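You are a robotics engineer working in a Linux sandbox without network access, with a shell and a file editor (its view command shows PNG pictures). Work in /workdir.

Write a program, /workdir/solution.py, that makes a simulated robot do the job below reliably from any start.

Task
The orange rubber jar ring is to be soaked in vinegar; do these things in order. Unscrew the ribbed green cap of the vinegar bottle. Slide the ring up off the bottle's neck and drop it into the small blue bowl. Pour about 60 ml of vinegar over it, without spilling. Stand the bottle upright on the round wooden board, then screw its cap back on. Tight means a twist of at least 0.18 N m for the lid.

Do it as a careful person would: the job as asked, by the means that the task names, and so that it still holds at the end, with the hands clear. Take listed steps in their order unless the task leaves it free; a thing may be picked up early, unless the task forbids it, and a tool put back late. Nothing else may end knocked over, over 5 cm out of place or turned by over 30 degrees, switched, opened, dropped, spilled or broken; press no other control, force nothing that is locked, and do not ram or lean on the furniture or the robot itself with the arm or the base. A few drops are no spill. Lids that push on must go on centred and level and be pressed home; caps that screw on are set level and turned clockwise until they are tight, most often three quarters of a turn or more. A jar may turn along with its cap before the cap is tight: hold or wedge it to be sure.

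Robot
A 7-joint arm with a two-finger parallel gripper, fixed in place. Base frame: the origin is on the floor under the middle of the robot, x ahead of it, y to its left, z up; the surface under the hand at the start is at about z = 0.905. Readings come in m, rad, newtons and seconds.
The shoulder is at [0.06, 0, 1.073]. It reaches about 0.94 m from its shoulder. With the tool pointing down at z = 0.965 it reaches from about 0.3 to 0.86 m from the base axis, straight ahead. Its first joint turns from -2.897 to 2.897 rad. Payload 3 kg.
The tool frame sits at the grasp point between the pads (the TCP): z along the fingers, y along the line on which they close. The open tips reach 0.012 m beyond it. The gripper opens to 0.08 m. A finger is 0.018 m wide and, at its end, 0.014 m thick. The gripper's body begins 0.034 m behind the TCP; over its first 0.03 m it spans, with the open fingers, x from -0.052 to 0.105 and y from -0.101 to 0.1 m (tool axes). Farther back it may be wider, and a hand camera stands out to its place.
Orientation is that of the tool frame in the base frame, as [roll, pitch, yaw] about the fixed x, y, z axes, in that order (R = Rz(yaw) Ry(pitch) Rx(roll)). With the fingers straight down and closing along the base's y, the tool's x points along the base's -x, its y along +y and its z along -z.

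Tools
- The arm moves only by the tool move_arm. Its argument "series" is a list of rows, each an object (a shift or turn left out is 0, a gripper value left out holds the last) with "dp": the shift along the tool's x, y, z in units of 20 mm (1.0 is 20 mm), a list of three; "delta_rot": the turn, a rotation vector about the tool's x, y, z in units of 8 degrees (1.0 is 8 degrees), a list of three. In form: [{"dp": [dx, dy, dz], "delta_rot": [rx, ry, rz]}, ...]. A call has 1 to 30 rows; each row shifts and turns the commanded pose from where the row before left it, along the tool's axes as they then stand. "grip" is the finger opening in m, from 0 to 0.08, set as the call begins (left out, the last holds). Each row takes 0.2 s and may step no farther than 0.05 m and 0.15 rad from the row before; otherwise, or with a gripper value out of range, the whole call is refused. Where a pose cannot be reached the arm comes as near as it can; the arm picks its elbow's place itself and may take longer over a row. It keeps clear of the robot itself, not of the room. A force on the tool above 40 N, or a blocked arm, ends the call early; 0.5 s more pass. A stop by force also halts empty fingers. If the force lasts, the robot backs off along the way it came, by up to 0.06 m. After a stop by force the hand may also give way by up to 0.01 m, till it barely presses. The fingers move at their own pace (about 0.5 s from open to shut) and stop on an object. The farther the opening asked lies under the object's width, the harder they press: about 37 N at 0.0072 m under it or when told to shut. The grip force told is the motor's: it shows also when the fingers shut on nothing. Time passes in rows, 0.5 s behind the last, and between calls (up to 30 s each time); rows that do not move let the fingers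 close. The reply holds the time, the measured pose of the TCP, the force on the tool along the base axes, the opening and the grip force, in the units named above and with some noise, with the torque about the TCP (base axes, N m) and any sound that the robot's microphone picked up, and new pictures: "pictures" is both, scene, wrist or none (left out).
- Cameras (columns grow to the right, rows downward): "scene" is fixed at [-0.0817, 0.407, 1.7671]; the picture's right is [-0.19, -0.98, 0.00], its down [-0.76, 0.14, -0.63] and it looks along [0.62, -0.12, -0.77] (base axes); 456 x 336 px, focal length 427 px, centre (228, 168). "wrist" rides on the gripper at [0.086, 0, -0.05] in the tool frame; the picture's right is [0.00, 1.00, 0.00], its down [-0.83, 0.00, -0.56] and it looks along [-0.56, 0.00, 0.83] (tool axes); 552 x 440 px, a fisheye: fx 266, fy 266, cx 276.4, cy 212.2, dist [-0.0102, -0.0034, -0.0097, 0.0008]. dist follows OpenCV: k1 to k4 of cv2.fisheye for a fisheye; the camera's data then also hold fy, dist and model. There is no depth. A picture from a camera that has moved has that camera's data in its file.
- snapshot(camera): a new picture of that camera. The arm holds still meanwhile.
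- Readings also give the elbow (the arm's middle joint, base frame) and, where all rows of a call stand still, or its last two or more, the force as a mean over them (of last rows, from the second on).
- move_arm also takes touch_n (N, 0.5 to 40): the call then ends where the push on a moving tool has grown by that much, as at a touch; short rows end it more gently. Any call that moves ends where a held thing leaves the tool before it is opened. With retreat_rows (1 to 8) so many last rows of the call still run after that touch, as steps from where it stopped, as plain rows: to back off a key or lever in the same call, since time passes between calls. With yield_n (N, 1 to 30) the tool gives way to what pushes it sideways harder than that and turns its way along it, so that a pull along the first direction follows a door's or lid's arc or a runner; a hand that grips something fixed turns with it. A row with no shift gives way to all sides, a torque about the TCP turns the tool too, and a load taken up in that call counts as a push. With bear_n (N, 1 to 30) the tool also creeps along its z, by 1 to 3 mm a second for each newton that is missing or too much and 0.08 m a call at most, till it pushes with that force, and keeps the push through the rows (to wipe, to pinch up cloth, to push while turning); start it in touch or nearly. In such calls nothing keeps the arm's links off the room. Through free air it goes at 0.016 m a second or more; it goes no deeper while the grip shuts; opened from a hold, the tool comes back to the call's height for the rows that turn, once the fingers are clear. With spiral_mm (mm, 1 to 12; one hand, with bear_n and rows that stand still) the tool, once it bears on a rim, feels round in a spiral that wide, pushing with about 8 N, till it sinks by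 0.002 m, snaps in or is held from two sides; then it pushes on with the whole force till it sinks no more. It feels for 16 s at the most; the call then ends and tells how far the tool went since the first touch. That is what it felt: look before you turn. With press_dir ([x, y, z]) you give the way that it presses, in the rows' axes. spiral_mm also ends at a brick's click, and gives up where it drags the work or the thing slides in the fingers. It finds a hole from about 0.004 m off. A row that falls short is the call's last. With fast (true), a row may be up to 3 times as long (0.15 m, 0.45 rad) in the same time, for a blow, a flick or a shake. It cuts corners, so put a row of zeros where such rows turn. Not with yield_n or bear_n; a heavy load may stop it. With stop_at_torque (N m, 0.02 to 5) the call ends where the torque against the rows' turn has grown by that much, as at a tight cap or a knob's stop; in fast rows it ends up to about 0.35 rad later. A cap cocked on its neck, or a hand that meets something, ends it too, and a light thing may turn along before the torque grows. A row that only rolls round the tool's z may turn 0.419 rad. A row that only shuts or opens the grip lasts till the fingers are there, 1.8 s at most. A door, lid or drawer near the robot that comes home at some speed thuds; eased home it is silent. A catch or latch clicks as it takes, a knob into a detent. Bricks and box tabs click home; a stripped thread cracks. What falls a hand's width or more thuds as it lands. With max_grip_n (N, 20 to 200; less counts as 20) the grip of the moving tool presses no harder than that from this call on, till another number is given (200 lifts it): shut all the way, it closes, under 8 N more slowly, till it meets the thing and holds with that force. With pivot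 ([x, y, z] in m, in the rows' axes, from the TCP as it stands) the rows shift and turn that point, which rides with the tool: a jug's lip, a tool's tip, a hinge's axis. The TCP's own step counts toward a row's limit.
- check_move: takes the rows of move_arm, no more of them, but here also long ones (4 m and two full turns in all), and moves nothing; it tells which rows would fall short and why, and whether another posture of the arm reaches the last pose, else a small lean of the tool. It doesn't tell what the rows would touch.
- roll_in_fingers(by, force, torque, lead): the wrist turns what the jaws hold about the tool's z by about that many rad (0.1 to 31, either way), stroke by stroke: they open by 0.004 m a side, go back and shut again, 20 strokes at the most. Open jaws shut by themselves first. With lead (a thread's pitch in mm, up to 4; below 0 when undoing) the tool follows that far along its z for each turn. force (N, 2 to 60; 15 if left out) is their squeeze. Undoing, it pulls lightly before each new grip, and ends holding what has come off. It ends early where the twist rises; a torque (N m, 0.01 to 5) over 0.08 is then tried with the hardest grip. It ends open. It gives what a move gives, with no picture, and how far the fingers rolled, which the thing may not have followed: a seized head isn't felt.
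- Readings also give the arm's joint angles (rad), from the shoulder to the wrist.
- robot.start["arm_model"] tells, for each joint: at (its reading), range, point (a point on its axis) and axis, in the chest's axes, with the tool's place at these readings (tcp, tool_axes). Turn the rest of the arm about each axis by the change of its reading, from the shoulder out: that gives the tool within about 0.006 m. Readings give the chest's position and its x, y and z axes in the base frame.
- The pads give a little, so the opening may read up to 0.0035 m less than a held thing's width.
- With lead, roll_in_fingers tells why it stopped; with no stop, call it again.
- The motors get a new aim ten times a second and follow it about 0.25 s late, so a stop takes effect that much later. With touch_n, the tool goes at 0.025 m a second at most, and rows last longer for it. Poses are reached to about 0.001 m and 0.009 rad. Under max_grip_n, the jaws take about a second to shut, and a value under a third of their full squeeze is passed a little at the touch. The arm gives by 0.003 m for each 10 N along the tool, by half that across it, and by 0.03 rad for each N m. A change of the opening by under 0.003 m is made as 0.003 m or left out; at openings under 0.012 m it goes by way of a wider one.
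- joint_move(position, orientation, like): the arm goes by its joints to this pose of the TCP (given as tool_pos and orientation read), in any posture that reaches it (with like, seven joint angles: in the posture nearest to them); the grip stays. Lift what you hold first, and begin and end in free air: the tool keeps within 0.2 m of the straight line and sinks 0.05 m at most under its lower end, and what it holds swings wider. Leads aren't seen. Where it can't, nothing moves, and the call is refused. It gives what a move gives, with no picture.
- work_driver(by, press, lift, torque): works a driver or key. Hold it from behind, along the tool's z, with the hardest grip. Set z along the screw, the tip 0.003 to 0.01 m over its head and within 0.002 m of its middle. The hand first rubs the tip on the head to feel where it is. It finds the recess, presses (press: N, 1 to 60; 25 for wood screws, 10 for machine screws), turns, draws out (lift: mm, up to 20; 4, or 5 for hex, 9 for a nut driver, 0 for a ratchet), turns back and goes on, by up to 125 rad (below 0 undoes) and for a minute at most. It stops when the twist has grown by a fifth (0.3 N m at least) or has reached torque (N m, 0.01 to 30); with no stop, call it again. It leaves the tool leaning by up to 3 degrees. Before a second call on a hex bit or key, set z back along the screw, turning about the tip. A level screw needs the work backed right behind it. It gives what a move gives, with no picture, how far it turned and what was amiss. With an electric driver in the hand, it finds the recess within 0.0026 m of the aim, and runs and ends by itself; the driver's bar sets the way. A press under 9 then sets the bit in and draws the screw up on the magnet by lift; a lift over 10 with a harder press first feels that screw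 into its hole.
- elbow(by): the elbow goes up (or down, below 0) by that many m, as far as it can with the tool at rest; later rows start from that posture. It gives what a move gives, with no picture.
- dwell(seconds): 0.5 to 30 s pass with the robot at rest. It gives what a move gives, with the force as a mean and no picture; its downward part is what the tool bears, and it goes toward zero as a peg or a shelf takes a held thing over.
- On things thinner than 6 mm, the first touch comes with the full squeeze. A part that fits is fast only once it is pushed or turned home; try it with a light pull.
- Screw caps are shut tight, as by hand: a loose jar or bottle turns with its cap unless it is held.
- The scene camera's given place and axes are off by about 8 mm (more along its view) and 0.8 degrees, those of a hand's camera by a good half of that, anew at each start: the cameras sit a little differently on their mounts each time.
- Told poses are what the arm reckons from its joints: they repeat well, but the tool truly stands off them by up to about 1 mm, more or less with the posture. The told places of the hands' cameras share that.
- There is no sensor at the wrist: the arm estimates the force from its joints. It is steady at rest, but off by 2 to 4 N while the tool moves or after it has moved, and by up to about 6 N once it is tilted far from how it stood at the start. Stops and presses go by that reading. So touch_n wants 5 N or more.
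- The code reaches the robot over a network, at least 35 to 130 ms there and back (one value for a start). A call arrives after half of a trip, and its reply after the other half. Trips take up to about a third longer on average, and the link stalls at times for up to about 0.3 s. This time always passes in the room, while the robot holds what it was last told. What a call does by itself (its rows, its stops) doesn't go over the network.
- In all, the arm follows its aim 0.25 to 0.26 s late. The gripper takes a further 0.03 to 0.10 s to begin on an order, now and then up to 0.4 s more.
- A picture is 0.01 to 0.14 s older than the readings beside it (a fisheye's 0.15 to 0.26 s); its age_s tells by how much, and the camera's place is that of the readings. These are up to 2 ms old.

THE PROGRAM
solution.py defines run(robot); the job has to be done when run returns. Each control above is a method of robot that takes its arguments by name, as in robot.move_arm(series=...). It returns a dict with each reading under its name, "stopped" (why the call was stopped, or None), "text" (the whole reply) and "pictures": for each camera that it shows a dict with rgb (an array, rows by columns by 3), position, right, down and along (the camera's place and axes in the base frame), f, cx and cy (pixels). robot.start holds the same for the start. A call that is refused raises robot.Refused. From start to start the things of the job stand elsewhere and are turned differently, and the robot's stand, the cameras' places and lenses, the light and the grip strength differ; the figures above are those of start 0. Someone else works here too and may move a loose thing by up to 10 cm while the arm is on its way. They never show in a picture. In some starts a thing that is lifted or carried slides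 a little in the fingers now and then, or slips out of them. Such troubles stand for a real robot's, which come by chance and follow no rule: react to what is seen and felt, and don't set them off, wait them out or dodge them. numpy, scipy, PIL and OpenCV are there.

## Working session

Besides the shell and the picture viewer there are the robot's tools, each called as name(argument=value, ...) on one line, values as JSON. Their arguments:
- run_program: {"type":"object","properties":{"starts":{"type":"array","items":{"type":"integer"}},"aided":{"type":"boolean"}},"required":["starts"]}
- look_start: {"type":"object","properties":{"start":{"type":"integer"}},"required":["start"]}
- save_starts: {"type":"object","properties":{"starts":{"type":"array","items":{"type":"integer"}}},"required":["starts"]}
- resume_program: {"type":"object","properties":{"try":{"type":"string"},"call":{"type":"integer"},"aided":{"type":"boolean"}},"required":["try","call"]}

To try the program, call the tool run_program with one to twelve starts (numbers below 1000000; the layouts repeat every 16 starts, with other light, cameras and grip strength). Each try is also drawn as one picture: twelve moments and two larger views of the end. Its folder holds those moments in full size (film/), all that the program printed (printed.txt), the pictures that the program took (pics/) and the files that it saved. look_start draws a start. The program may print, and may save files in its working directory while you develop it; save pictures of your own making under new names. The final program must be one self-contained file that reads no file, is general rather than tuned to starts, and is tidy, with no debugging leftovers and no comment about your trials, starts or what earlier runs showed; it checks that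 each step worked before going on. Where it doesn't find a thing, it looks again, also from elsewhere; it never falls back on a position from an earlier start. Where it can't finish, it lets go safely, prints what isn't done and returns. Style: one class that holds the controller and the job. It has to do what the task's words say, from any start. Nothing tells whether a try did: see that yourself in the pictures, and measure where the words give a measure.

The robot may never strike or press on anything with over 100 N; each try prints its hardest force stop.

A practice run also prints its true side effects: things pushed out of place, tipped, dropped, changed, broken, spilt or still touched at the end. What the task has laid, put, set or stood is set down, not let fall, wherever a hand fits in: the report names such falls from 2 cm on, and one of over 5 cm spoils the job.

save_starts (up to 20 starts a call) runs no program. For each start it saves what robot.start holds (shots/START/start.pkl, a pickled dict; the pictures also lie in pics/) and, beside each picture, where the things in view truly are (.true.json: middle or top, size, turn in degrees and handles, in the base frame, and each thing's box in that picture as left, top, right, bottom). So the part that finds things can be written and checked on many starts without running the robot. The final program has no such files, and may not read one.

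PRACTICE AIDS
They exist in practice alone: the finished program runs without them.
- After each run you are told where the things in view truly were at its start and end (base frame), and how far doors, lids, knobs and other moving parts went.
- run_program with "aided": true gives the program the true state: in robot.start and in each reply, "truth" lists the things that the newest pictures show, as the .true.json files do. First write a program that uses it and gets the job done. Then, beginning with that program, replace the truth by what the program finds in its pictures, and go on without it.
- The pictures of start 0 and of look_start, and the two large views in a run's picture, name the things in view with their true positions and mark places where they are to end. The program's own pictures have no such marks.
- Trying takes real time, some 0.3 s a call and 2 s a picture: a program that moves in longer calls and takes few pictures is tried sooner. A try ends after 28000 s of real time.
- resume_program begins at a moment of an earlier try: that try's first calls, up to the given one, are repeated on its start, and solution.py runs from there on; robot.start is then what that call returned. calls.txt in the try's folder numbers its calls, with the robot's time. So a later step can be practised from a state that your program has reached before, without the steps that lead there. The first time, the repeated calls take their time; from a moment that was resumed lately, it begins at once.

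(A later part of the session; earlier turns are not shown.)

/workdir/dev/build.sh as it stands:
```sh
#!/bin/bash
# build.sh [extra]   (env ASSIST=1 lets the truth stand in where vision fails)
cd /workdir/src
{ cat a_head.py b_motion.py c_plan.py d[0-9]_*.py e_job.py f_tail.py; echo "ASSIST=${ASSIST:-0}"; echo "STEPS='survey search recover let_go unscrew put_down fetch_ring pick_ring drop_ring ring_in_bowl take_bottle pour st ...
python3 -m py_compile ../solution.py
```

```bash
cd /workdir; cat src/d2_things.py src/d3_find.py
```

```text
    # ------------------------------------------------------------------ finding things

    def tints(self, picture):
        """How much greener than red, and how much bluer than the rest, each pixel is than the wood of the room."""
        if 'tints' not in picture:
            red, green, blue = np.moveaxis(picture['rgb'].astype(np.float32) + 12, -1, 0)
            tints = np.log(np.dstack([green / red, 2 * blue / (red + green), red + green + blue]))
            key = 'hand' in picture
            if key not in self.wood:
                woody = (red > 70) & (red < 255) & (tints[..., BLUE] < np.percentile(tints[red > 70, BLUE], 70))
                self.wood[key] = np.median(tints[woody], axis=0)
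            picture['tints'] = tints - self.wood[key]
        return picture['tints']

    def evidence(self, part, picture, middle, reach, cell):
        """Level maps round middle: how well a part fits at each place, and what share of it would be seen there."""
        radius = max(CIRCLES[part][2]) if part in CIRCLES else CAP_R
        margin = round((radius + 0.018) / cell)
        grid = level_grid(middle, (round(reach / cell) + margin) * cell, cell)
        tints, seen = self.sample(picture, grid, self.tints(picture))
        ray = grid - self.eye(picture)[0]
        seen &= np.hypot(ray[..., 0], ray[..., 1]) < -2.5 * ray[..., 2]
        offsets = level_grid(np.zeros(3), margin * cell, cell)
        distance = np.linalg.norm(offsets, axis=2) + 1e-9

        def mean(image, low, high, factor=1.0):
            zone = ramp(distance, low - cell, low) * ramp(distance, high + cell, high)
            total = cv2.filter2D(np.float32(image * seen), -1, np.float32(zone * factor / zone.sum()))
            return total[margin:-margin, margin:-margin]

        if part == 'cap':
            green = cap_like(tints)
            return mean(green, 0, 0.013) - mean(green, 0.026, 0.032), mean(1.0, 0, 0.013)
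        if part == 'band':
            maps = band_like(np.where(seen, tints[..., GREEN], np.nan), -ray, cell)
            return [each[margin:-margin, margin:-margin] for each in maps]
        channel, faint, edges = CIRCLES[part]
        slope = np.gradient(blur(tints[..., channel], 0.7), cell)
        size = np.sqrt(slope[0] ** 2 + slope[1] ** 2 + faint ** 2)
        fit = sum(sense * mean(slope[k] / size, r, r, offsets[..., k] / distance) for r, sense in edges.items()
                  for k in (0, 1)) / len(edges)
        if part == 'board':
            # Wood on wood: its edge may run either way in the light, and its tint is the table's.
            slope, outward = (slope[0] + 1j * slope[1]) / size, (offsets[..., 0] + 1j * offsets[..., 1]) / distance
            fit = 0.3 * fit + 0.7 * sum(mean(take(slope ** 2), radius, radius, take(outward ** 2))
                                        for take in (np.real, np.imag))
            fit *= ramp(mean(tints[..., BLUE], 0.055, 0.07) - mean(tints[..., BLUE], 0.08, 0.09), 0.25, 0.08)
        return fit, mean(1.0, radius, radius)

    def outline(self, picture, place, radius, heights, reach):
        """Where near a place the outline of an upright green cylinder between these heights fits best."""
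        facing = OUTWARD @ (self.eye(picture)[0] - place) > radius
        cell, slack = reach / 14, 0.001
        offsets = np.arange(-1.5 * reach - slack - 8 * cell, 1.5 * reach + slack + 8 * cell, cell)
        points = place + UP * np.where(facing, *heights)[:, None, None] + OUTWARD[:, None] * (radius + offsets)[:, None]
        colours, seen = self.sample(picture, points)
        edges = green_edge(colours, self.sample(picture, points, self.tints(picture))[0], cell) * seen
        shifts = level_grid(np.zeros(3), reach, cell).reshape(-1, 3)
        growths = np.linspace(-slack, slack, 2 * int(slack / cell) + 1)
        index = np.rint(((shifts @ OUTWARD.T)[:, None] + growths[:, None] - offsets[0]) / cell).astype(int)
        score = edges[np.arange(len(OUTWARD)), index].mean(2)
        weight = np.maximum(score - 0.9 * score.max(), 1e-12).sum(1)
        return place + weight @ shifts / weight.sum()

    def parts(self, name):
        """The parts by which a thing is known, and their heights over its foot."""
        if name == 'bottle':
            return {part: {'cap': CAP_SEAT + 0.008, 'ring': RING_SEAT, 'band': BAND_SEAT}[part] for part in self.marks}
        return {name: {'bowl': BOWL_H, 'board': BOARD_H, 'cap': 0.008, 'ring': 0.003}[name]}

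    def spot(self, name, pictures, middle, reach):
        """Where near middle a thing fits the pictures best, and how well: 1 is enough."""
        cell = 0.001 if reach < 0.2 else 0.002
        scores = []
        for part, height in self.parts(name).items():
            fit, seen = np.sum([self.evidence(part, picture, middle + UP * height, reach, cell)
                                for picture in pictures], axis=0)
            scores.append(fit / (seen + 0.25 * np.sqrt(len(pictures))) / ENOUGH[part])
        score, grid = np.mean(scores, axis=0), level_grid(middle, reach, cell)
        best = np.unravel_index(score.argmax(), score.shape)
        weight = np.maximum(score - 0.85 * score[best], 1e-12) * (np.linalg.norm(grid - grid[best], axis=2) < 0.008)
        return np.tensordot(weight, grid, 2) / weight.sum(), score[best]

    def shows(self, part, picture, point):
        """How well a part shows at about this point: 1 is enough."""
        fit, seen = self.evidence(part, picture, point, 0.005, 0.001)
        return (fit / (seen + 0.25)).max() / ENOUGH[part]

    def mark(self, name, place):
        """Notes where a thing stands, on the table or on the board."""
        on_board = name != 'board' and 'board' in self.place and apart(place, self.place['board']) < BOARD_R
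        self.place[name] = at(place, self.table + BOARD_H * on_board)

    def see(self, name, picture):
        """Finds a thing again in a picture, at or near its last place, and tells whether it showed."""
        for reach in (0.015, 0.13):
            place, score = self.spot(name, [picture], self.place[name], reach)
            if score >= 1 and apart(place, self.place[name]) < reach - 0.005:
                self.mark(name, place)
                return True
        return False

    def seems_moved(self, name):
        """Whether the scene camera shows a thing away from its place."""
        expected = self.place[name] + self.scene_error
        place, score = self.spot(name, [self.robot.snapshot(camera='scene')['pictures']['scene']], expected, 0.13)
        return score >= 1 and apart(place, expected) > 0.02

    def sight(self, name, picture):
        """Where the axis of the cap, or of the bare neck, stands by its outline."""
        if name == 'cap':
            radius, heights = CAP_R, (0.0, CAP_H)
        elif 'cap' in self.marks:
            radius, heights = CAP_R, (BAND_SEAT - 0.0015, CAP_SEAT + CAP_H - 0.0015)
        else:
            radius, heights = BAND_R, (BAND_SEAT - 0.002, BAND_SEAT + 0.0015)
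        place = self.place[name]
        for reach in (0.008, 0.003):
            place = self.outline(picture, place, radius, heights, reach)
        return place

    def fix_axis(self, name, pictures):
        """Fixes that axis from pictures taken alike from several sides. The camera's error turns with the hand, so it
        is solved for too: the unknowns are x, y and the errors along and across the view."""
        rows, values = [[0, 0, 0.12, 0], [0, 0, 0, 0.5]], [0, 0]
        for picture in pictures:
            place = self.sight(name, picture)
            along = (place - self.eye(picture)[0])[:2] / apart(place, self.eye(picture)[0])
            across = np.array([-along[1], along[0]])
            rows += [0.5 * np.append(along, [1, 0]), np.append(across, [0, 1])]
            values += [0.5 * along @ place[:2], across @ place[:2]]
        self.place[name] = at(np.linalg.lstsq(rows, values, rcond=None)[0], self.place[name][2])

    def lying_axis(self, picture):
        """The heading of the cap's axis if, seen from straight above, it lies on its side; else None."""
        cell = 0.0005
        grid = level_grid(self.place['cap'] + UP * CAP_R, 0.03, cell)
        blob = cap_like(self.sample(picture, grid, self.tints(picture))[0]) > 0.5
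        blob = cv2.morphologyEx(np.uint8(blob), cv2.MORPH_OPEN, np.ones((3, 3)))
        points = grid[blob > 0, :2]
        if len(points) < 100:
            raise RuntimeError('the cap does not show clearly')
        spans = np.ptp(points @ OUTWARD[:, :2].T, axis=0)
        self.log('cap spans', spans.min() * 1000, spans.max() * 1000, spans.argmin() * 5)
        return spans.argmin() * 5 * DEG if spans.min() < CAP_R + CAP_H / 2 else None

    def in_sight(self, picture, points, image):
        """The values of an image at points inside the bowl, and which of them show through its mouth."""
        values, seen = self.sample(picture, points, image)
        eye, rim = self.eye(picture)[0], self.place['bowl'] + UP * BOWL_H
        return values, seen & (np.linalg.norm(level_hit(eye, points - eye, rim[2]) - rim, axis=2) < BOWL_R - 0.005)

    def floor_tint(self, picture):
        """How blue the bowl's floor looks where the ring does not lie on it."""
        tints, seen = self.in_sight(picture, level_grid(self.place['bowl'] + 0.013 * UP, 0.02, 0.001), self.tints(picture))
        seen &= cv2.dilate(np.uint8(tints[..., GREEN] < -0.1), np.ones((5, 5))) == 0
        if seen.sum() < 50:
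            raise RuntimeError('the floor of the bowl does not show')
        return np.median(tints[seen, BLUE])

    def amount_by_edge(self, picture):
        """How many ml the edge of the vinegar in the bowl tells, or None where no clear edge shows beyond the ring."""
        amounts = np.arange(26, 141)
        radii, heights = (np.interp(amounts, FILLS[0], row)[:, None, None] for row in FILLS[1:3])
        (inner, seen), (outer, _) = (
            self.in_sight(picture, self.place['bowl'] + UP * heights + OUTWARD * (radii + side), self.tints(picture))
            for side in (-0.0012, 0.0012))
        score = (np.tanh((outer - inner)[..., LIGHT] / 0.25) * seen).sum(1) / (seen.sum(1) + 10)
        return peak(amounts, score, 12) if score.max() > 0.5 and amounts[score.argmax()] > 32 else None

    def amount_in_bottle(self, picture):
        """How many ml the upright bottle in the hand holds, by the dark edge of the vinegar on its far wall.

        The middle of that wall is left out, for there the light comes through under the surface.
        """
        levels = np.arange(0.06, 0.19, 0.0005)
        heights, angles = np.meshgrid(levels, np.radians([*range(-50, -29, 2), *range(30, 51, 2)]))
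        radii = np.interp(heights, LEVELS[0], LEVELS[1])
        wall = np.dstack([heights - GRASP_H, radii * np.sin(angles), GRASP_BACK + radii * np.cos(angles)])
        tints, _ = self.sample(picture, self.p + wall @ self.r.T, self.tints(picture))
        blue = tints[..., LIGHT] + tints[..., BLUE]
        drop = np.tanh(np.maximum(shifted(blue, 3) - shifted(blue, -3), 0) / 0.4)
        dark = np.mean([ramp(shifted(blue, -k), -0.2, -0.6) for k in range(3, 30, 3)], axis=0)
        no_label = ramp(shifted(tints[..., GREEN], -5), 0.3, 0.15)
        score = (drop * dark * no_label).mean(0)
        self.log('level', peak(levels, score, 0.003) * 1000, score.max())
        return np.interp(peak(levels, score, 0.003), LEVELS[0], LEVELS[2]) if score.max() > 0.3 else None

    def overlook(self, middle, views):
        """Pictures from high over a place, for each (tilt, side) of the views that can be reached."""
        hover, bearing = at(middle, self.table + 0.36), self.bearing(middle)
        return [self.look() for tilt, side in views
                if self.travel([[(hover, attitude(bearing + side * DEG, tilt * DEG, np.pi))]]) is not None]

    def search(self, name):
        """Looks for a thing with both cameras, first round its last place and then farther and from elsewhere."""
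        last = self.place.get(name, at(self.shoulder + 0.6 * way(self.bearing(self.p)), self.table))
        nearest = np.clip(apart(last, self.shoulder) - 0.05, 0.45, 0.68)
        for distance, offset, reach in ((nearest, 0.0, 0.15), (0.52, 0.0, 0.45), (0.52, -0.5, 0.45), (0.52, 0.5, 0.45)):
            middle = self.shoulder + distance * way(self.bearing(last) + offset)
            if self.held == 'bottle':
                poses = [(at(middle, self.table + 0.3), attitude(self.bearing(middle) + side * DEG, 90 * DEG))
                         for side in (-90, -45, 0, 45, 90)]
                pictures = [self.look() for pose in poses if self.travel([[pose]]) is not None]
            else:
                pictures = self.overlook(middle, [(0, 90), (0, 0), (0, -90)])
            pictures.append(self.robot.snapshot(camera='scene')['pictures']['scene'])
            place, score = max((self.spot(name, [picture], last, reach) for picture in pictures), key=lambda x: x[1])
            if score >= 1:
                self.mark(name, place)
                return
        raise RuntimeError(f'the {name} is not to be seen')

    def survey(self):
        """Learns how the wrist camera sits, where the things stand, where the table is bare and what else is tall."""
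        start, names = self.robot.start['pictures'], ('bottle', 'bowl', 'board')
        first = dict(start['wrist'], hand=(self.p, self.r, self.width))
        ahead = at(self.shoulder + 0.5 * way(self.bearing(self.p)), self.table)
        guesses = [self.spot(name, [start['scene']], ahead, 0.6) for name in names]
        middle = np.mean([place for place, score in guesses if score >= 1] or [ahead], axis=0)
        for offset in (0.0, 0.3, -0.3):
            bearing = self.bearing(middle) + offset
            down = self.overlook(self.shoulder + 0.52 * way(bearing), [(0, 90), (0, 0), (0, -90)])
            slanting = self.overlook(self.shoulder + 0.52 * way(bearing), [(30, side) for side in range(-80, 101, 36)])
            middle = self.shoulder + 0.6 * way(bearing)
            bare = self.calibrate([first] + down + slanting, middle)
            if bare is not None:
                break
        else:
            raise RuntimeError('the table does not show clearly')
        for name in names:
            place, score = self.spot(name, down + slanting, at(middle, self.table), 0.55)
            if score >= 1:
                self.place[name] = place
            else:
                self.search(name)
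        self.scene_error = np.median([place - self.place[name] for name, (place, _) in zip(names, guesses)], axis=0)
        self.scene_error[2] = 0.0
        self.tall = self.tall_things(slanting)
        self.bare = self.wooden(bare, down + slanting)

    def wooden(self, places, pictures):
        """Those of these places on the table that have the tint of wood and lie amid others like them."""
        places = np.array([at(place, self.table) for place in np.unique(places.round(3), axis=0)])
        tints, seen = zip(*(self.sample(picture, places[None], self.tints(picture)) for picture in pictures))
        off = np.abs(np.concatenate(tints)[..., :2]).max(2)
        places = places[np.ma.median(np.ma.array(off, mask=~np.concatenate(seen)), axis=0).filled(1.0) < 0.17]
        around = np.array([0.07 * way(heading) for heading in np.arange(8) * np.pi / 4])
        return places[cKDTree(places).query(places[:, None] + around)[0].max(1) < 0.04]

    def free_places(self):
        """Places on the bare table, best first: away from the things and well within reach."""
        def merit(place):
            gap = min(apart(place, other) - radius for _, other, radius, _ in self.obstacles())
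            return min(gap, 0.15) - 0.5 * max(0.0, abs(apart(place, self.shoulder) - 0.57) - 0.08) - 0.05 * apart(
                place, self.p)
        return sorted(self.bare, key=merit, reverse=True)[:30]
```

```bash
cd /workdir; sed -n 1,300p src/e_job.py
```

```text
    # ------------------------------------------------------------------ coming to things

    def come_to(self, name, paths_at, meant, lead=()):
        """Goes to the best of the paths at a thing and looks at it there; follows the thing if it has been moved.

        The look is taken after the path's poses named in lead. Gives the path's index and the picture.
        """
        for _ in range(4):
            place = self.place[name]
            paths = paths_at(place)
            index = self.travel(paths, meant)
            if index is None:
                raise RuntimeError(f'there is no way to get at the {name}')
            self.go(*(paths[index][k] for k in lead))
            picture = self.look()
            seen = self.see(name, picture)
            if seen and apart(self.place[name], place) < 0.015:
                return index, picture
            if lead:
                self.go(paths[index][0])
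            if not seen:
                self.search(name)
        raise RuntimeError(f'the {name} does not stay where it was seen')

    def check_still(self, name):
        """Looks once more that a thing is where it was, and gives the picture."""
        place, picture = self.place[name], self.look()
        if not self.see(name, picture) or apart(self.place[name], place) > 0.012:
            raise RuntimeError(f'the {name} is no longer where it was')
        return picture

    def close_in(self, name, peek, *poses):
        """Goes from the peek through poses where the bottle hides a thing; goes back to look if it seems moved."""
        self.go(*poses, step=0.03)
        if self.seems_moved(name):
            self.go(*poses[-2::-1], peek, step=0.03)
            self.check_still(name)
            self.go(*poses, step=0.03)

    def side_headings(self, place, sides=(1, -1)):
        return self.bearing(place) + np.radians([side * angle for side in sides for angle in range(20, 121, 10)])

    def put_down(self):
        """Sets what the hand holds on a free place of the table and draws the hand away."""
        name = self.held
        if name == 'cap':
            tilt, roll, height = *self.lean[:2], cap_hold(self.lean[0])
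        else:
            tilt, roll, height = (90 * DEG, 0.0, GRASP_H) if name == 'bottle' else (0.0, 0.0, self.ring_at[2] + RING_R)
        for place in self.free_places():
            paths = [[(place + UP * (height + rise), attitude(heading, tilt, roll)) for rise in (0.07, 0.012, 0.0)]
                     for heading in np.radians(range(-180, 180, 15))]
            index = self.travel(paths, ('table',))
            if index is not None:
                break
        else:
            raise RuntimeError(f'there is no free place for the {name}')
        self.sink_to(paths[index][1])
        self.lower(0.045)
        self.log('put down', self.p - paths[index][2][0])
        self.shift(0.001 * UP)
        self.held = None
        self.mark(name, self.p)
        self.withdraw()

    def withdraw(self):
        """Opens the fingers and draws them back and up."""
        self.grip(min(0.08, self.width + 0.008))
        self.grip(0.08)
        self.shift(-0.015 * self.r[:, 2])
        self.shift(0.05 * UP - 0.04 * at(self.r[:, 2], 0.0), step=0.025)

    # ------------------------------------------------------------------ the cap

    def cap_paths(self, seat, lean, sense):
        """Ways to a cap whose lower edge is at seat: a swing above it to see it from three sides, the way down, and
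        a stroke about its axis, counter-clockwise for sense 1. On the table (sense 0) there is no stroke."""
        tilt, roll, stroke = lean
        centre = seat + UP * cap_hold(tilt)
        swing = sense * stroke or 80 * DEG
        paths = []
        for middle in self.bearing(seat) + np.radians(range(-40, 41, 5) if tilt and sense else range(-180, 180, 15)):
            headings = middle + swing * np.linspace(-0.5, 0.5, 9)
            rs = [attitude(heading, tilt, roll) for heading in headings]
            hovers = [(centre + 0.06 * UP - 0.05 * np.sin(tilt) * way(heading), r) for heading, r in zip(headings, rs)]
            paths.append(hovers[::-2] + [(centre + 0.03 * UP, rs[0])] + [(centre, r) for r in rs[:9 if sense else 1]])
        return paths

    def choose_lean(self, sense):
        """The most upright way of holding the cap (tilt, roll, stroke) that the arm has room for at the bottle."""
        costs = []
        for lean in np.radians(LEANS):
            ranked = self.rate(self.cap_paths(self.place['bottle'] + UP * CAP_SEAT, lean, sense), ('bottle',))
            costs.append(ranked[0][0] if ranked else np.inf)
            if costs[-1] < 1.25:
                break
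        if not np.isfinite(min(costs)):
            raise RuntimeError('the top of the bottle is out of reach')
        return np.radians(LEANS[int(np.argmin(costs))])

    def aim_at(self, name, sense):
        """Fixes the axis of the cap, or of the neck, and comes close over it. Gives the pose that holds the cap there."""
        def paths_at(place):
            return self.cap_paths(place + UP * (CAP_SEAT if name == 'bottle' else 0.0), self.lean, sense)

        index, picture = self.come_to(name, paths_at, (name, 'table'))
        path, pictures = paths_at(self.place[name])[index], [picture]
        for hovers in (path[1:3], path[3:5]):
            self.go(*hovers)
            pictures.append(self.check_still(name))
        self.fix_axis(name, pictures)
        path = paths_at(self.place[name])[index]
        self.go_exactly(path[5])
        return path[6]

    def pinch_cap(self, pose):
        self.go_exactly(pose)
        self.swung = 0.0
        if abs(self.grip(0.0) - 2 * CAP_R) > 0.004:
            raise RuntimeError('the fingers missed the cap')

    def take_cap(self, name, sense):
        """Pinches the cap, which is on the bottle or stands by itself, for turning it in this sense."""
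        self.grip(0.08)
        self.lean = self.choose_lean(sense)
        self.pinch_cap(self.aim_at(name, sense if name == 'bottle' else 0))

    def press(self, newtons, angle=0.0):
        """Turns the hand about the bottle's axis, while it moves so as to stay on that axis and press down this hard."""
        p, r = self.aim
        move = at(0.5 * (self.place['bottle'] - self.p), (self.reply['ft_force'][2] - newtons) / STIFFNESS)
        self.go((p + move, turn(UP * angle) @ r), swing=0.1)

    def unload(self):
        self.go((self.p, self.aim[1]))

    def regrip(self, sense, rise):
        """Lets go of the cap, swings back by a stroke and pinches the cap anew, so much over its tight height."""
        tilt, _, stroke = self.lean
        self.unload()
        self.grip(0.06)
        self.place['bottle'] = at(self.p, self.place['bottle'][2])
        hold, r, pictures = UP * (CAP_SEAT + cap_hold(tilt) + rise), self.aim[1], []
        for share in (0.0, 0.5, 1.0):
            self.go((self.place['bottle'] + hold, turn(-sense * UP * stroke * share) @ r))
            pictures.append(self.look())
        self.fix_axis('bottle', pictures)
        self.pinch_cap((self.place['bottle'] + hold, self.aim[1]))

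    def twist(self, sense, newtons, enough):
        """Turns the pinched cap under a press, stroke by stroke, until enough(angle, rise, twists felt) holds.

        The press makes the bottle's foot grip what it stands on. Gives the cap's rise and the twists.
        """
        stroke = self.lean[2]
        part = stroke / np.ceil(stroke / (35 * DEG))
        rise, twists = 0.0, []
        while not enough(len(twists) * part, rise, twists):
            if self.swung > stroke - part / 2:
                self.regrip(sense, 0.001 if newtons == HARD else THREAD_RISE)
            for _ in range(8):
                if abs(self.reply['ft_force'][2] - newtons) > 3:
                    self.press(newtons)
            height = self.p[2]
            self.press(newtons, sense * part)
            self.swung += part
            rise += self.p[2] - height
            twists.append(-sense * np.dot(self.reply['torque'], self.r[:, 2]) / self.r[2, 2])
            self.log('twist', len(twists) * part / DEG, 'rise', rise * 1000, twists[-1], (self.p - self.place['bottle'])[:2] * 1000)
        return rise, twists

    def unscrew(self):
        self.take_cap('bottle', 1)
        self.twist(1, HARD, lambda angle, rise, _: angle > (130 if rise > 0.0009 else 395) * DEG)
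        self.twist(1, GENTLE, lambda angle, *_: angle > 260 * DEG)
        self.unload()
        self.mark('bottle', self.p)
        self.held, self.marks = 'cap', ('ring', 'band')
        self.shift(0.03 * UP, step=0.006)
        aside = 0.015 * self.r[:, 1]
        self.shift(aside)
        picture = self.look()
        stayed, came = (self.shows('ring', picture, self.place['bottle'] + UP * RING_SEAT + shift)
                        for shift in (0.0, 0.027 * UP + aside))
        self.log('lift test', stayed, came)
        if came > stayed:
            self.held, self.marks = None, ('cap', 'ring')
            self.shift(-aside)
            raise RuntimeError('the bottle turned with its cap')
        self.shift(0.03 * UP - 0.04 * way(self.bearing(self.p)))

    def probe_paths(self, place):
        """Ways to a look straight down at the cap, and from there with one fingertip to just over its middle."""
        rs = [attitude(heading, 0.0) for heading in np.radians(range(-180, 180, 15))]
        return [[(place + r @ [-0.086, 0, -0.1], r), (place + r @ [0, 0.047, -0.06], r), (place + r @ [0, 0.047, -0.038], r)]
                for r in rs]

    def roll_over(self, headings):
        """Pinches the cap with the hand leaning one way and sets it down leaning the other. Gives the heading taken."""
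        stations = ((44, 0.08), (44, 0.017), (44, 0.04), (6, 0.04), (-32, 0.04), (-32, 0.028), (-32, 0.08))
        paths = [[(self.place['cap'] + UP * height, attitude(heading, tilt * DEG)) for tilt, height in stations]
                 for heading in headings]
        index = self.travel(paths, ('cap', 'table'))
        if index is None:
            raise RuntimeError('there is no way to roll the cap over')
        _, grasp, *swing, low, away = paths[index]
        self.sink_to(grasp)
        self.pinch_cap(grasp)
        self.go(*swing, step=0.01)
        self.go(low, step=0.0015, touch_n=6)
        self.log('rolled')
        self.grip(2 * CAP_R + 0.005)
        self.go(away, step=0.01)
        return headings[index]

    def right_cap(self):
        """Rolls the cap over, a quarter turn at a time, until a fingertip set on it meets its top."""
        rolled = None
        for _ in range(8):
            self.grip(0.08)
            index, picture = self.come_to('cap', self.probe_paths, ('cap', 'table'))
            axis = self.lying_axis(picture)
            if axis is not None:
                rolled = self.roll_over([way_round for way_round in (axis, axis + np.pi)
                                         if rolled is None or np.cos(way_round - rolled) >= 0])
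                continue
            _, above, near = self.probe_paths(self.place['cap'])[index]
            self.go(above)
            self.go_exactly(near)
            upright = self.lower(0.017)
            self.log('probed', upright, (self.p - near[0]) * 1000)
            self.go(above)
            if upright:
                return
            rolled = self.roll_over(np.radians(range(-180, 180, 15)))
        raise RuntimeError('the cap does not come to stand')

    def seek_cap(self):
        """Finds a cap that has left the fingers: on the neck, or else on the table, where it is set upright."""
        if self.shows('cap', self.look(), self.place['bottle'] + UP * (CAP_SEAT + 0.01)) >= 1:
            self.marks = ('cap',)
            del self.place['cap']
        else:
            self.right_cap()
        self.fallen.remove('cap')

    def uncap(self):
        if 'cap' in self.fallen:
            self.seek_cap()
        if 'cap' in self.marks:
            self.unscrew()
        if self.held == 'cap':
            self.put_down()
        if not self.see('cap', self.look()):
            self.fallen.add('cap')
            raise RuntimeError('the cap is not where it was set down')

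    def seat_cap(self):
        """Lowers the held cap over the neck. Where it meets the lip instead, it tries close by in a widening spiral."""
        centre, r = self.aim_at('bottle', -1)
        self.go((centre + 0.022 * UP, r))
        for k in range(36):
            self.go_exactly((at(centre + 0.0006 * np.sqrt(k) * way(2.4 * k), self.aim[0][2]), r))
            self.lower(self.aim[0][2] - centre[2] + 0.006)
            self.log('touched', k, (self.p - centre) * 1000)
            if self.p[2] < centre[2] + 0.009:
                self.held, self.marks, self.swung = None, ('cap',), 0.0
                self.place['bottle'] = at(self.p, self.place['bottle'][2])
                del self.place['cap']
                return
            self.shift(0.003 * UP)
        raise RuntimeError('the cap does not go over the neck')

    def recap(self):
        if 'cap' in self.fallen:
            self.seek_cap()
        if 'cap' in self.marks:
            self.take_cap('bottle', -1)
        else:
            if self.held != 'cap':
                self.take_cap('cap', -1)
                self.held = 'cap'
                self.shift(0.07 * UP, step=0.02)
            self.seat_cap()

        def tight(twists):
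            return np.mean(twists[-3:]) > np.mean(free + twists[:3]) + 0.14

        first_rise, free = self.twist(-1, GENTLE, lambda angle, *_: angle > 95 * DEG)
        rise, twists = self.twist(-1, HARD, lambda angle, _, twists: angle > 295 * DEG and tight(twists) or angle > 595 * DEG)
        self.unload()
        self.place['bottle'] = at(self.p, self.place['bottle'][2])
        self.withdraw()
        self.log('tight', tight(twists), first_rise * 1000, rise * 1000)
        if not tight(twists) and first_rise + rise > -THREAD_RISE / 2:
            raise RuntimeError('the cap neither sank nor grew tight')
        self.check_still('bottle')

    # ------------------------------------------------------------------ the ring
```

```bash
cd /workdir; sed -n 300,560p src/e_job.py; cat src/f_tail.py src/z_dev.py; cat dev/resume.py dev/show.sh dev/ed.py
```

```text
    # ------------------------------------------------------------------ the ring

    def slide_paths(self, place):
        """Ways of the hand, on its side and nearly level, down beside the neck, in to the ring's wall, and up."""
        rs = [attitude(self.bearing(place) + side * DEG, 76 * DEG, roll * DEG)
              for side in range(-120, 121, 15) for roll in (90, -90)]
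        stations = ((0.02, 0.13), (0.02, 0.07), (0.02, 0.0), (0.0, 0.0), (0.0, 0.1))
        return [[(place + UP * (RING_SEAT + rise) - r @ BY_FACES - back * r[:, 2], r) for back, rise in stations]
                for r in rs]

    def pinch_ring(self, ring_at):
        """Shuts the fingers on the ring's wall and lifts it."""
        self.marks = ('band',)
        if not LEAST_WIDTH['ring'] < self.grip(0.0) < 0.009:
            self.fallen.add('ring')
            raise RuntimeError('the fingers missed the ring')
        self.held, self.ring_at = 'ring', ring_at
        self.shift(0.1 * UP, step=0.012)

    def fetch_ring(self):
        """Slides the ring up off the neck, or picks it up from where it has fallen."""
        self.grip(0.026)
        index, picture = self.come_to('bottle', self.slide_paths, ('bottle',))
        if 'ring' in self.fallen and self.shows('ring', picture, self.place['bottle'] + UP * RING_SEAT) < 0.7:
            self.pick_ring()
            return
        self.sink_to(self.slide_paths(self.place['bottle'])[index][1])
        self.check_still('bottle')
        _, _, beside, grasp, _ = self.slide_paths(self.place['bottle'])[index]
        self.sink_to(beside)
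        self.go_exactly(beside)
        self.go(grasp, step=0.005)
        self.pinch_ring(BY_FACES)

    def pick_ring(self):
        def paths_at(place):
            rs = [attitude(heading, 0.0) for heading in np.radians(range(-180, 180, 15))]
            return [[(place + UP * (0.0015 + rise) - r @ BY_EDGES, r) for rise in (0.13, 0.012, 0.0)] for r in rs]

        self.search('ring')
        index, _ = self.come_to('ring', paths_at, ('table',))
        self.sink_to(paths_at(self.place['ring'])[index][1])
        self.lower(0.02)
        self.shift(0.0015 * UP)
        self.pinch_ring(BY_EDGES)

    def drop_paths(self, place):
        """Ways to a look down into the bowl, and from there to where the held ring hangs inside its rim."""
        tilt = 45 * DEG * (self.ring_at[1] == 0)
        rs = [attitude(heading * DEG, tilt, roll * DEG) for heading in range(-180, 180, 15) for roll in (90, -90)]
        return [[(place + UP * height - r @ self.ring_at, r) for height in (0.2, 0.11, 0.055)] for r in rs]

    def drop_ring(self):
        index, _ = self.come_to('bowl', self.drop_paths, ('bowl',))
        self.go(self.drop_paths(self.place['bowl'])[index][1], step=0.025)
        self.check_still('bowl')
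        hover, above, low = self.drop_paths(self.place['bowl'])[index]
        self.sink_to(low)
        self.held, self.place['ring'] = None, self.place['bowl']
        self.fallen.add('ring')
        self.grip(0.026)
        self.go(above, hover, step=0.02)

    def ring_in_bowl(self):
        _, picture = self.come_to('bowl', self.drop_paths, ('bowl',))
        return self.spot('ring', [picture], self.place['bowl'] + 0.01 * UP, 0.025)[1] >= 1

    def move_ring(self):
        if self.held != 'ring':
            if 'ring' in self.fallen and self.ring_in_bowl():
                return
            self.fetch_ring()
        self.drop_ring()
        if not self.ring_in_bowl():
            raise RuntimeError('the ring is not in the bowl')

    # ------------------------------------------------------------------ the bottle

    def side_paths(self, place, sides=(1, -1)):
        """Ways of the level hand down along the bottle, in to its axis, and up again."""
        stations = ((0.03, 0.31), (0.015, 0.26), (0.015, 0.205), (0.015, GRASP_H), (GRASP_BACK, GRASP_H),
                    (GRASP_BACK, GRASP_H + 0.1))
        return [[(place + UP * rise - back * way(heading), attitude(heading, 90 * DEG)) for back, rise in stations]
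                for heading in self.side_headings(place, sides)]

    def peek(self, place, heading, sense):
        """Two poses beside a place: the held bottle upright, and tipped so that the camera sees past it."""
        hand = at(place + 0.132 * sense * way(heading + 90 * DEG) - 0.11 * way(heading), self.table + 0.2)
        return [(hand, attitude(heading, 90 * DEG, sense * tip * DEG)) for tip in (0, 30)]

    def pour_paths(self, place):
        """Rolls that tip the held bottle's mouth over the bowl, in either sense and from every side."""
        paths = []
        for sense, heading in itertools.product((1, -1), self.side_headings(place)):
            hand = at(place + 0.132 * sense * way(heading + 90 * DEG) - GRASP_BACK * way(heading), self.table + 0.125)
            paths.append(self.peek(place, heading, sense) + [
                (hand + UP * rise, attitude(heading, 90 * DEG, sense * tip))
                for tip, rise in ((35 * DEG, 0.04), (READY_TIP, 0.0), (80 * DEG, 0.0), (LAST_TIP, 0.0))])
        return paths

    def stand_paths(self, place):
        """Ways to set the held bottle down on the board and draw the hand away."""
        paths = []
        for sense, heading in itertools.product((1, -1), self.side_headings(place)):
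            stations = ((0.0, 0.07), (0.0, 0.025), (0.0, 0.0), (0.055, 0.05), (0.055, 0.18))
            paths.append(self.peek(place, heading, sense) + [
                (place + UP * (BOARD_H + GRASP_H + rise) - (GRASP_BACK + back) * way(heading), attitude(heading, 90 * DEG))
                for back, rise in stations])
        return paths

    def grasp_side(self):
        """The side (1 or -1) from which the hand holds the bottle best all the way: taking, pouring and standing."""
        costs = {1: 0.0, -1: 0.0}
        for paths, meant, self.held in ((self.pour_paths(self.place['bowl']), ('bowl',), 'bottle'),
                                        (self.stand_paths(self.place['board']), ('board', 'table'), 'bottle'),
                                        (self.side_paths(self.place['bottle']), ('bottle',), None)):
            ranked = self.rate(paths, meant)
            for side in costs:
                costs[side] += min([cost for cost, _, q, _ in ranked if side * q[4] > 0.5], default=100.0)
        return min(costs, key=costs.get)

    def take_bottle(self):
        """Brings the open fingers down on either side of the bottle, looking as they go, and lifts it."""
        sides = (self.grasp_side(),)
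        self.grip(0.08)
        index, _ = self.come_to('bottle', lambda place: self.side_paths(place, sides), ('bottle',))
        for station in (1, 2):
            self.sink_to(self.side_paths(self.place['bottle'], sides)[index][station])
            self.check_still('bottle')
        beside, grasp = self.side_paths(self.place['bottle'], sides)[index][3:5]
        self.sink_to(beside)
        self.go_exactly(grasp)
        if abs(self.grip(0.0) - 2 * BOTTLE_R) > 0.005:
            raise RuntimeError('the fingers missed the bottle')
        self.held = 'bottle'
        self.shift(0.08 * UP, step=0.016)

    def measure(self, picture, upright):
        """How many ml have been poured, by this picture of the bowl and a look at the bottle held upright.

        The bowl's tint tells it roughly, the edge of a deep enough pool and the level in the bottle more exactly.
        """
        tint, by_edge = self.floor_tint(picture), self.amount_by_edge(picture)
        self.go(upright)
        left = self.amount_in_bottle(self.look())
        if self.tip is None:
            self.full, self.dry_tint = left, tint
            self.tip = running_tip(left or LEVELS[2, -1]) - 1.2 * DEG
            return 0.0
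        by_tint = np.interp(self.dry_tint - tint, FILLS[3], FILLS[0])
        by_level = self.full - left if self.full and left else by_edge or by_tint
        self.log('measured', self.tip / DEG, 'table', running_tip(left or 0) / DEG, 'level', by_level, 'tint', by_tint, 'edge', by_edge)
        return np.median([by_level, by_edge, by_tint]) if by_edge else np.clip(by_level, by_tint - 15, by_tint + 15)

    def pour(self):
        """Tips the bottle farther each time and lets it run out to its lip, and measures in between."""
        if self.held != 'bottle':
            self.take_bottle()
        index, picture = self.come_to('bowl', self.pour_paths, ('bowl',), lead=(1,))
        while True:
            upright, peek, near, (hand, r), further, _ = self.pour_paths(self.place['bowl'])[index]
            amount = self.measure(picture, upright)
            if amount > WANTED_ML - 5:
                break
            tip = running_tip(np.interp(-self.tip, -LEVELS[3], LEVELS[2]) - (WANTED_ML - amount))
            if tip <= self.tip:
                raise RuntimeError('no more vinegar comes')
            self.go(peek)
            self.close_in('bowl', peek, near, (hand, r))
            sense = np.sign(unturn(r.T @ further[1])[2])
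            for angle in (tip - 6 * DEG, tip):
                self.go((hand, r @ turn([0, 0, sense * (angle - READY_TIP)])))
            self.tip = tip
            self.note(self.robot.dwell(seconds=9))
            self.log('tipped', tip / DEG, np.arccos(self.r[2, 0]) / DEG)
            self.go((hand, r))
            self.go(near, peek, step=0.03)
            picture = self.check_still('bowl')
        print(f'The bowl holds about {amount:.0f} ml.')

    def stand_bottle(self):
        if self.held != 'bottle':
            self.take_bottle()
        index, _ = self.come_to('board', self.stand_paths, ('board', 'table'), lead=(1,))
        upright, peek, above, low, down, _, away = self.stand_paths(self.place['board'])[index]
        self.close_in('board', peek, upright, above, low)
        if not self.lower(0.033, 8):
            raise RuntimeError('the bottle did not meet the board')
        self.log('stood', self.p - down[0])
        self.held, self.place['bottle'] = None, self.place['board'] + UP * BOARD_H
        self.withdraw()
        self.go(away)
        picture = self.check_still('bottle')
        self.see('board', picture)
        if apart(self.place['bottle'], self.place['board']) > BOARD_R - BOTTLE_R:
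            raise RuntimeError('the bottle stands at the edge of the board')

    # ------------------------------------------------------------------ the job

    def recover(self):
        """Brings the hand into free air after a step went wrong, with what it still holds and the bottle upright."""
        self.note(self.robot.dwell(seconds=0.5))
        if self.held == 'bottle':
            heading = np.arctan2(self.r[1, 2], self.r[0, 2])
            self.go((at(self.p, max(self.p[2], self.table + 0.2)), attitude(heading, 90 * DEG)))
        elif self.held:
            self.shift(0.04 * UP)
        else:
            self.unload()
            if self.width > LEAST_WIDTH['cap'] and self.reply['grasp_force'] > 15:
                self.lower(0.07, step=0.002)
            self.withdraw()

    def let_go(self):
        """Leaves the hand empty and clear of things."""
        self.recover()
        if self.held:
            self.put_down()

    def attempt(self, step, tries):
        """Does a step, and takes it up again where it goes wrong. Tells whether it got done."""
        for k in range(tries):
            try:
                if k:
                    self.recover()
                step()
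                return True
            except (RuntimeError, self.robot.Refused) as trouble:
                print(f'Trouble: {trouble}.')
                self.aim = (self.p, self.r)
        return False

    def work(self):
        steps = [('find the things', self.survey),
                 ('unscrew the cap', self.uncap),
                 ('slide the ring off the neck and drop it into the bowl', self.move_ring),
                 ('pour 60 ml of vinegar over the ring', self.pour),
                 ('stand the bottle on the board', self.stand_bottle),
                 ('screw the cap back on', self.recap)]
        for k, (_, step) in enumerate(steps):
            if not self.attempt(step, 6):
                self.attempt(self.let_go, 2)
                print('Not done: ' + '; '.join(words for words, _ in steps[k:]) + '.')
                return
        print('The job is done.')

def run(robot):
    Job(robot).work()


import pickle, time as _time, traceback
np.set_printoptions(precision=4, suppress=True, linewidth=220)
KEY = {'bottle': 'condiment bottle', 'bowl': 'small bowl', 'board': 'round cheese board', 'cap': 'lid', 'ring': 'rubber jar seal'}


class Spy:
    def __init__(s, robot):
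        s.r, s.start, s.truth, s.calls, s.notes = robot, robot.start, {}, [('start', {}, robot.start)], []
        s.take(robot.start)

    def take(s, o):
        for t in o.get('truth') or []:
            old = s.truth.get(t['name'])
            if old and t['name'] in (KEY['bowl'], KEY['board']) and apart(old['centre'], t['centre']) > 0.004:
                print('   [%d] !!MOVED %s %s -> %s' % (len(s.calls) - 1, t['name'], old['centre'], t['centre']))
            s.truth[t['name']] = t

    def __getattr__(s, name):
        if name == 'Refused':
            return s.r.Refused
        def call(**kw):
            o = getattr(s.r, name)(**kw)
            s.calls.append((name, kw, o)); s.take(o)
            extra = [l for l in o['text'].split('\n') if not l.startswith(('clock', 'tool_pos', 'orientation', 'ft_force', 'torque', 'grip_width', 'grasp_force', 'joint', 'elbow', 'chest', 'stops so far', 'mean force', 'truth', 'picture'))]
            extra = [l[:260] for l in extra if l.strip() and '.png' not in l and l != 'taken']
            extra = [l for l in extra if 'as much as was asked' not in l]
            if extra: print('   [%d] %s %s' % (len(s.calls) - 1, name, ' | '.join(extra)))
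            return o
        return call


def _log(self, tag, *more):
    o = self.reply
    T = self.robot.truth
    seen = {t['name'] for t in self.robot.calls[-1][2].get('truth') or []}
    tr = ' '.join('%s%s y%d t%d' % (n[:3], T[n]['centre'], T[n]['yaw'], T[n]['tilt']) for n in ('condiment bottle', 'lid', 'rubber jar seal') if n in seen)
    more = [round(float(m), 3) if isinstance(m, (float, np.floating)) else m for m in more]
    print('[%d] %.1fs %s' % (len(self.robot.calls) - 1, o['clock'], tag), *more, '| p', self.p, 'F', o['ft_force'], 'w', o['grip_width'], o['grasp_force'], tr, flush=True)


Job.log = _log


def _err(self, name, place):
    t = self.robot.truth.get(KEY[name])
    return ((np.array(place[:2]) - t['centre'][:2]) * 1000).round(1) if t else None


def _wrap(name):
    inner = getattr(Job, name)
    def outer(self, *a, **k):
        self.log('>> ' + name, self.q.round(2), *[x for x in a if isinstance(x, str)])
        try:
            return inner(self, *a, **k)
        except Exception as e:
            if not getattr(e, 'told', 0): self.log('!!RAISED', name, repr(e)); e.told = 1
            raise
    setattr(Job, name, outer)


for _n in STEPS:
    if hasattr(Job, _n): _wrap(_n)

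_spot, _sight, _fix, _look, _lean = Job.spot, Job.sight, Job.fix_axis, Job.look, Job.choose_lean
def spot(self, name, pictures, middle, reach):
    place, score = _spot(self, name, pictures, middle, reach)
    print('   [%d] spot %s %s n%d reach %.3f score %.2f err %s' % (len(self.robot.calls) - 1, name, 'w' if 'hand' in pictures[0] else 'SCENE', len(pictures), reach, score, _err(self, name, place)), place)
    return place, score
def sight(self, name, picture):
    out = _sight(self, name, picture); print('   sight', name, _err(self, 'cap' if 'cap' in self.marks else name, out)); return out
def fix_axis(self, name, pictures):
    _fix(self, name, pictures); print('   aimed', name, _err(self, 'cap' if 'cap' in self.marks else name, self.place[name]))
def look(self):
    import sys
    out = _look(self)
    state = {k: (v.copy() if isinstance(v, (dict, set)) else v) for k, v in vars(self).items() if k in 'mount table scene_error place wood marks held lean swung fallen ring_at full dry_tint tip bare tall'.split()}
    self.robot.notes.append(dict(state, call=len(self.robot.calls) - 1, by=[sys._getframe(k).f_code.co_name for k in (1, 2, 3)]))
    return out
def choose_lean(self, sense):
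    out = _lean(self, sense); print('   lean', np.degrees(out)); return out
Job.spot, Job.sight, Job.fix_axis, Job.look, Job.choose_lean = spot, sight, fix_axis, look, choose_lean
_run = run


def run(robot):
    spy = Spy(robot)
    try:
        _run(spy)
    except Exception:
        traceback.print_exc()
    finally:
        pickle.dump(spy.calls, open('calls.pkl', 'wb')); pickle.dump(spy.notes, open('notes.pkl', 'wb'))
        print('cpu %.0f' % _time.process_time() + '\n' * 1900)


def resumed(robot, run, call):
    """A Job in the state of an earlier try at this call."""
    import pickle
    calls = pickle.load(open(f'/workdir/runs/{run}/calls.pkl', 'rb')); notes = pickle.load(open(f'/workdir/runs/{run}/notes.pkl', 'rb'))
    now = robot.start
    robot.start = dict(calls[0][2], **{k: v for k, v in now.items() if k != 'pictures'})
    for _, _, o in calls[:call + 1]: robot.take(o)
    job = Job(robot)
    n = [n for n in notes if n['call'] <= call][-1]
    for k, v in n.items():
        if k not in ('call', 'by'): setattr(job, k, v)
    return job
#!/bin/bash
# show.sh run-dir [grep pattern] [width]
sed -E -e 's/([0-9]\.[0-9]{3})[0-9]{3,}/\1/g' -e 's/ +/ /g' /workdir/runs/$1/printed.txt | grep -E "${2:-.}" | cut -c1-${3:-260}
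def sub(path, old, new, count=1):
    s=open(path).read()
    assert s.count(old)>=1, (path, old)
    assert count!=1 or s.count(old)==1, (path, old, s.count(old))
    open(path,'w').write(s.replace(old,new))
def cut(path, start, end, new):
    s=open(path).read(); a=s.index(start); b=s.index(end,a) if end else len(s)
    open(path,'w').write(s[:a]+new+s[b:])
A,B,C,D1,D2,D3,E,Z=['/workdir/src/'+f for f in 'a_head.py b_motion.py c_plan.py d1_camera.py d2_things.py d3_find.py e_job.py z_dev.py'.split()]
```

```bash
cd /workdir; cp -r src src_032; dev/build.sh; tail -5 solution.py; df -h /workdir | tail -1; du -sh runs
```

```text
    except Exception:
        traceback.print_exc()
    finally:
        pickle.dump(spy.calls, open('calls.pkl', 'wb')); pickle.dump(spy.notes, open('notes.pkl', 'wb'))
        print('cpu %.0f' % _time.process_time() + '\n' * 1900)
/dev/vda        252G  4.1G   78G   5% /
2.2G	runs
```

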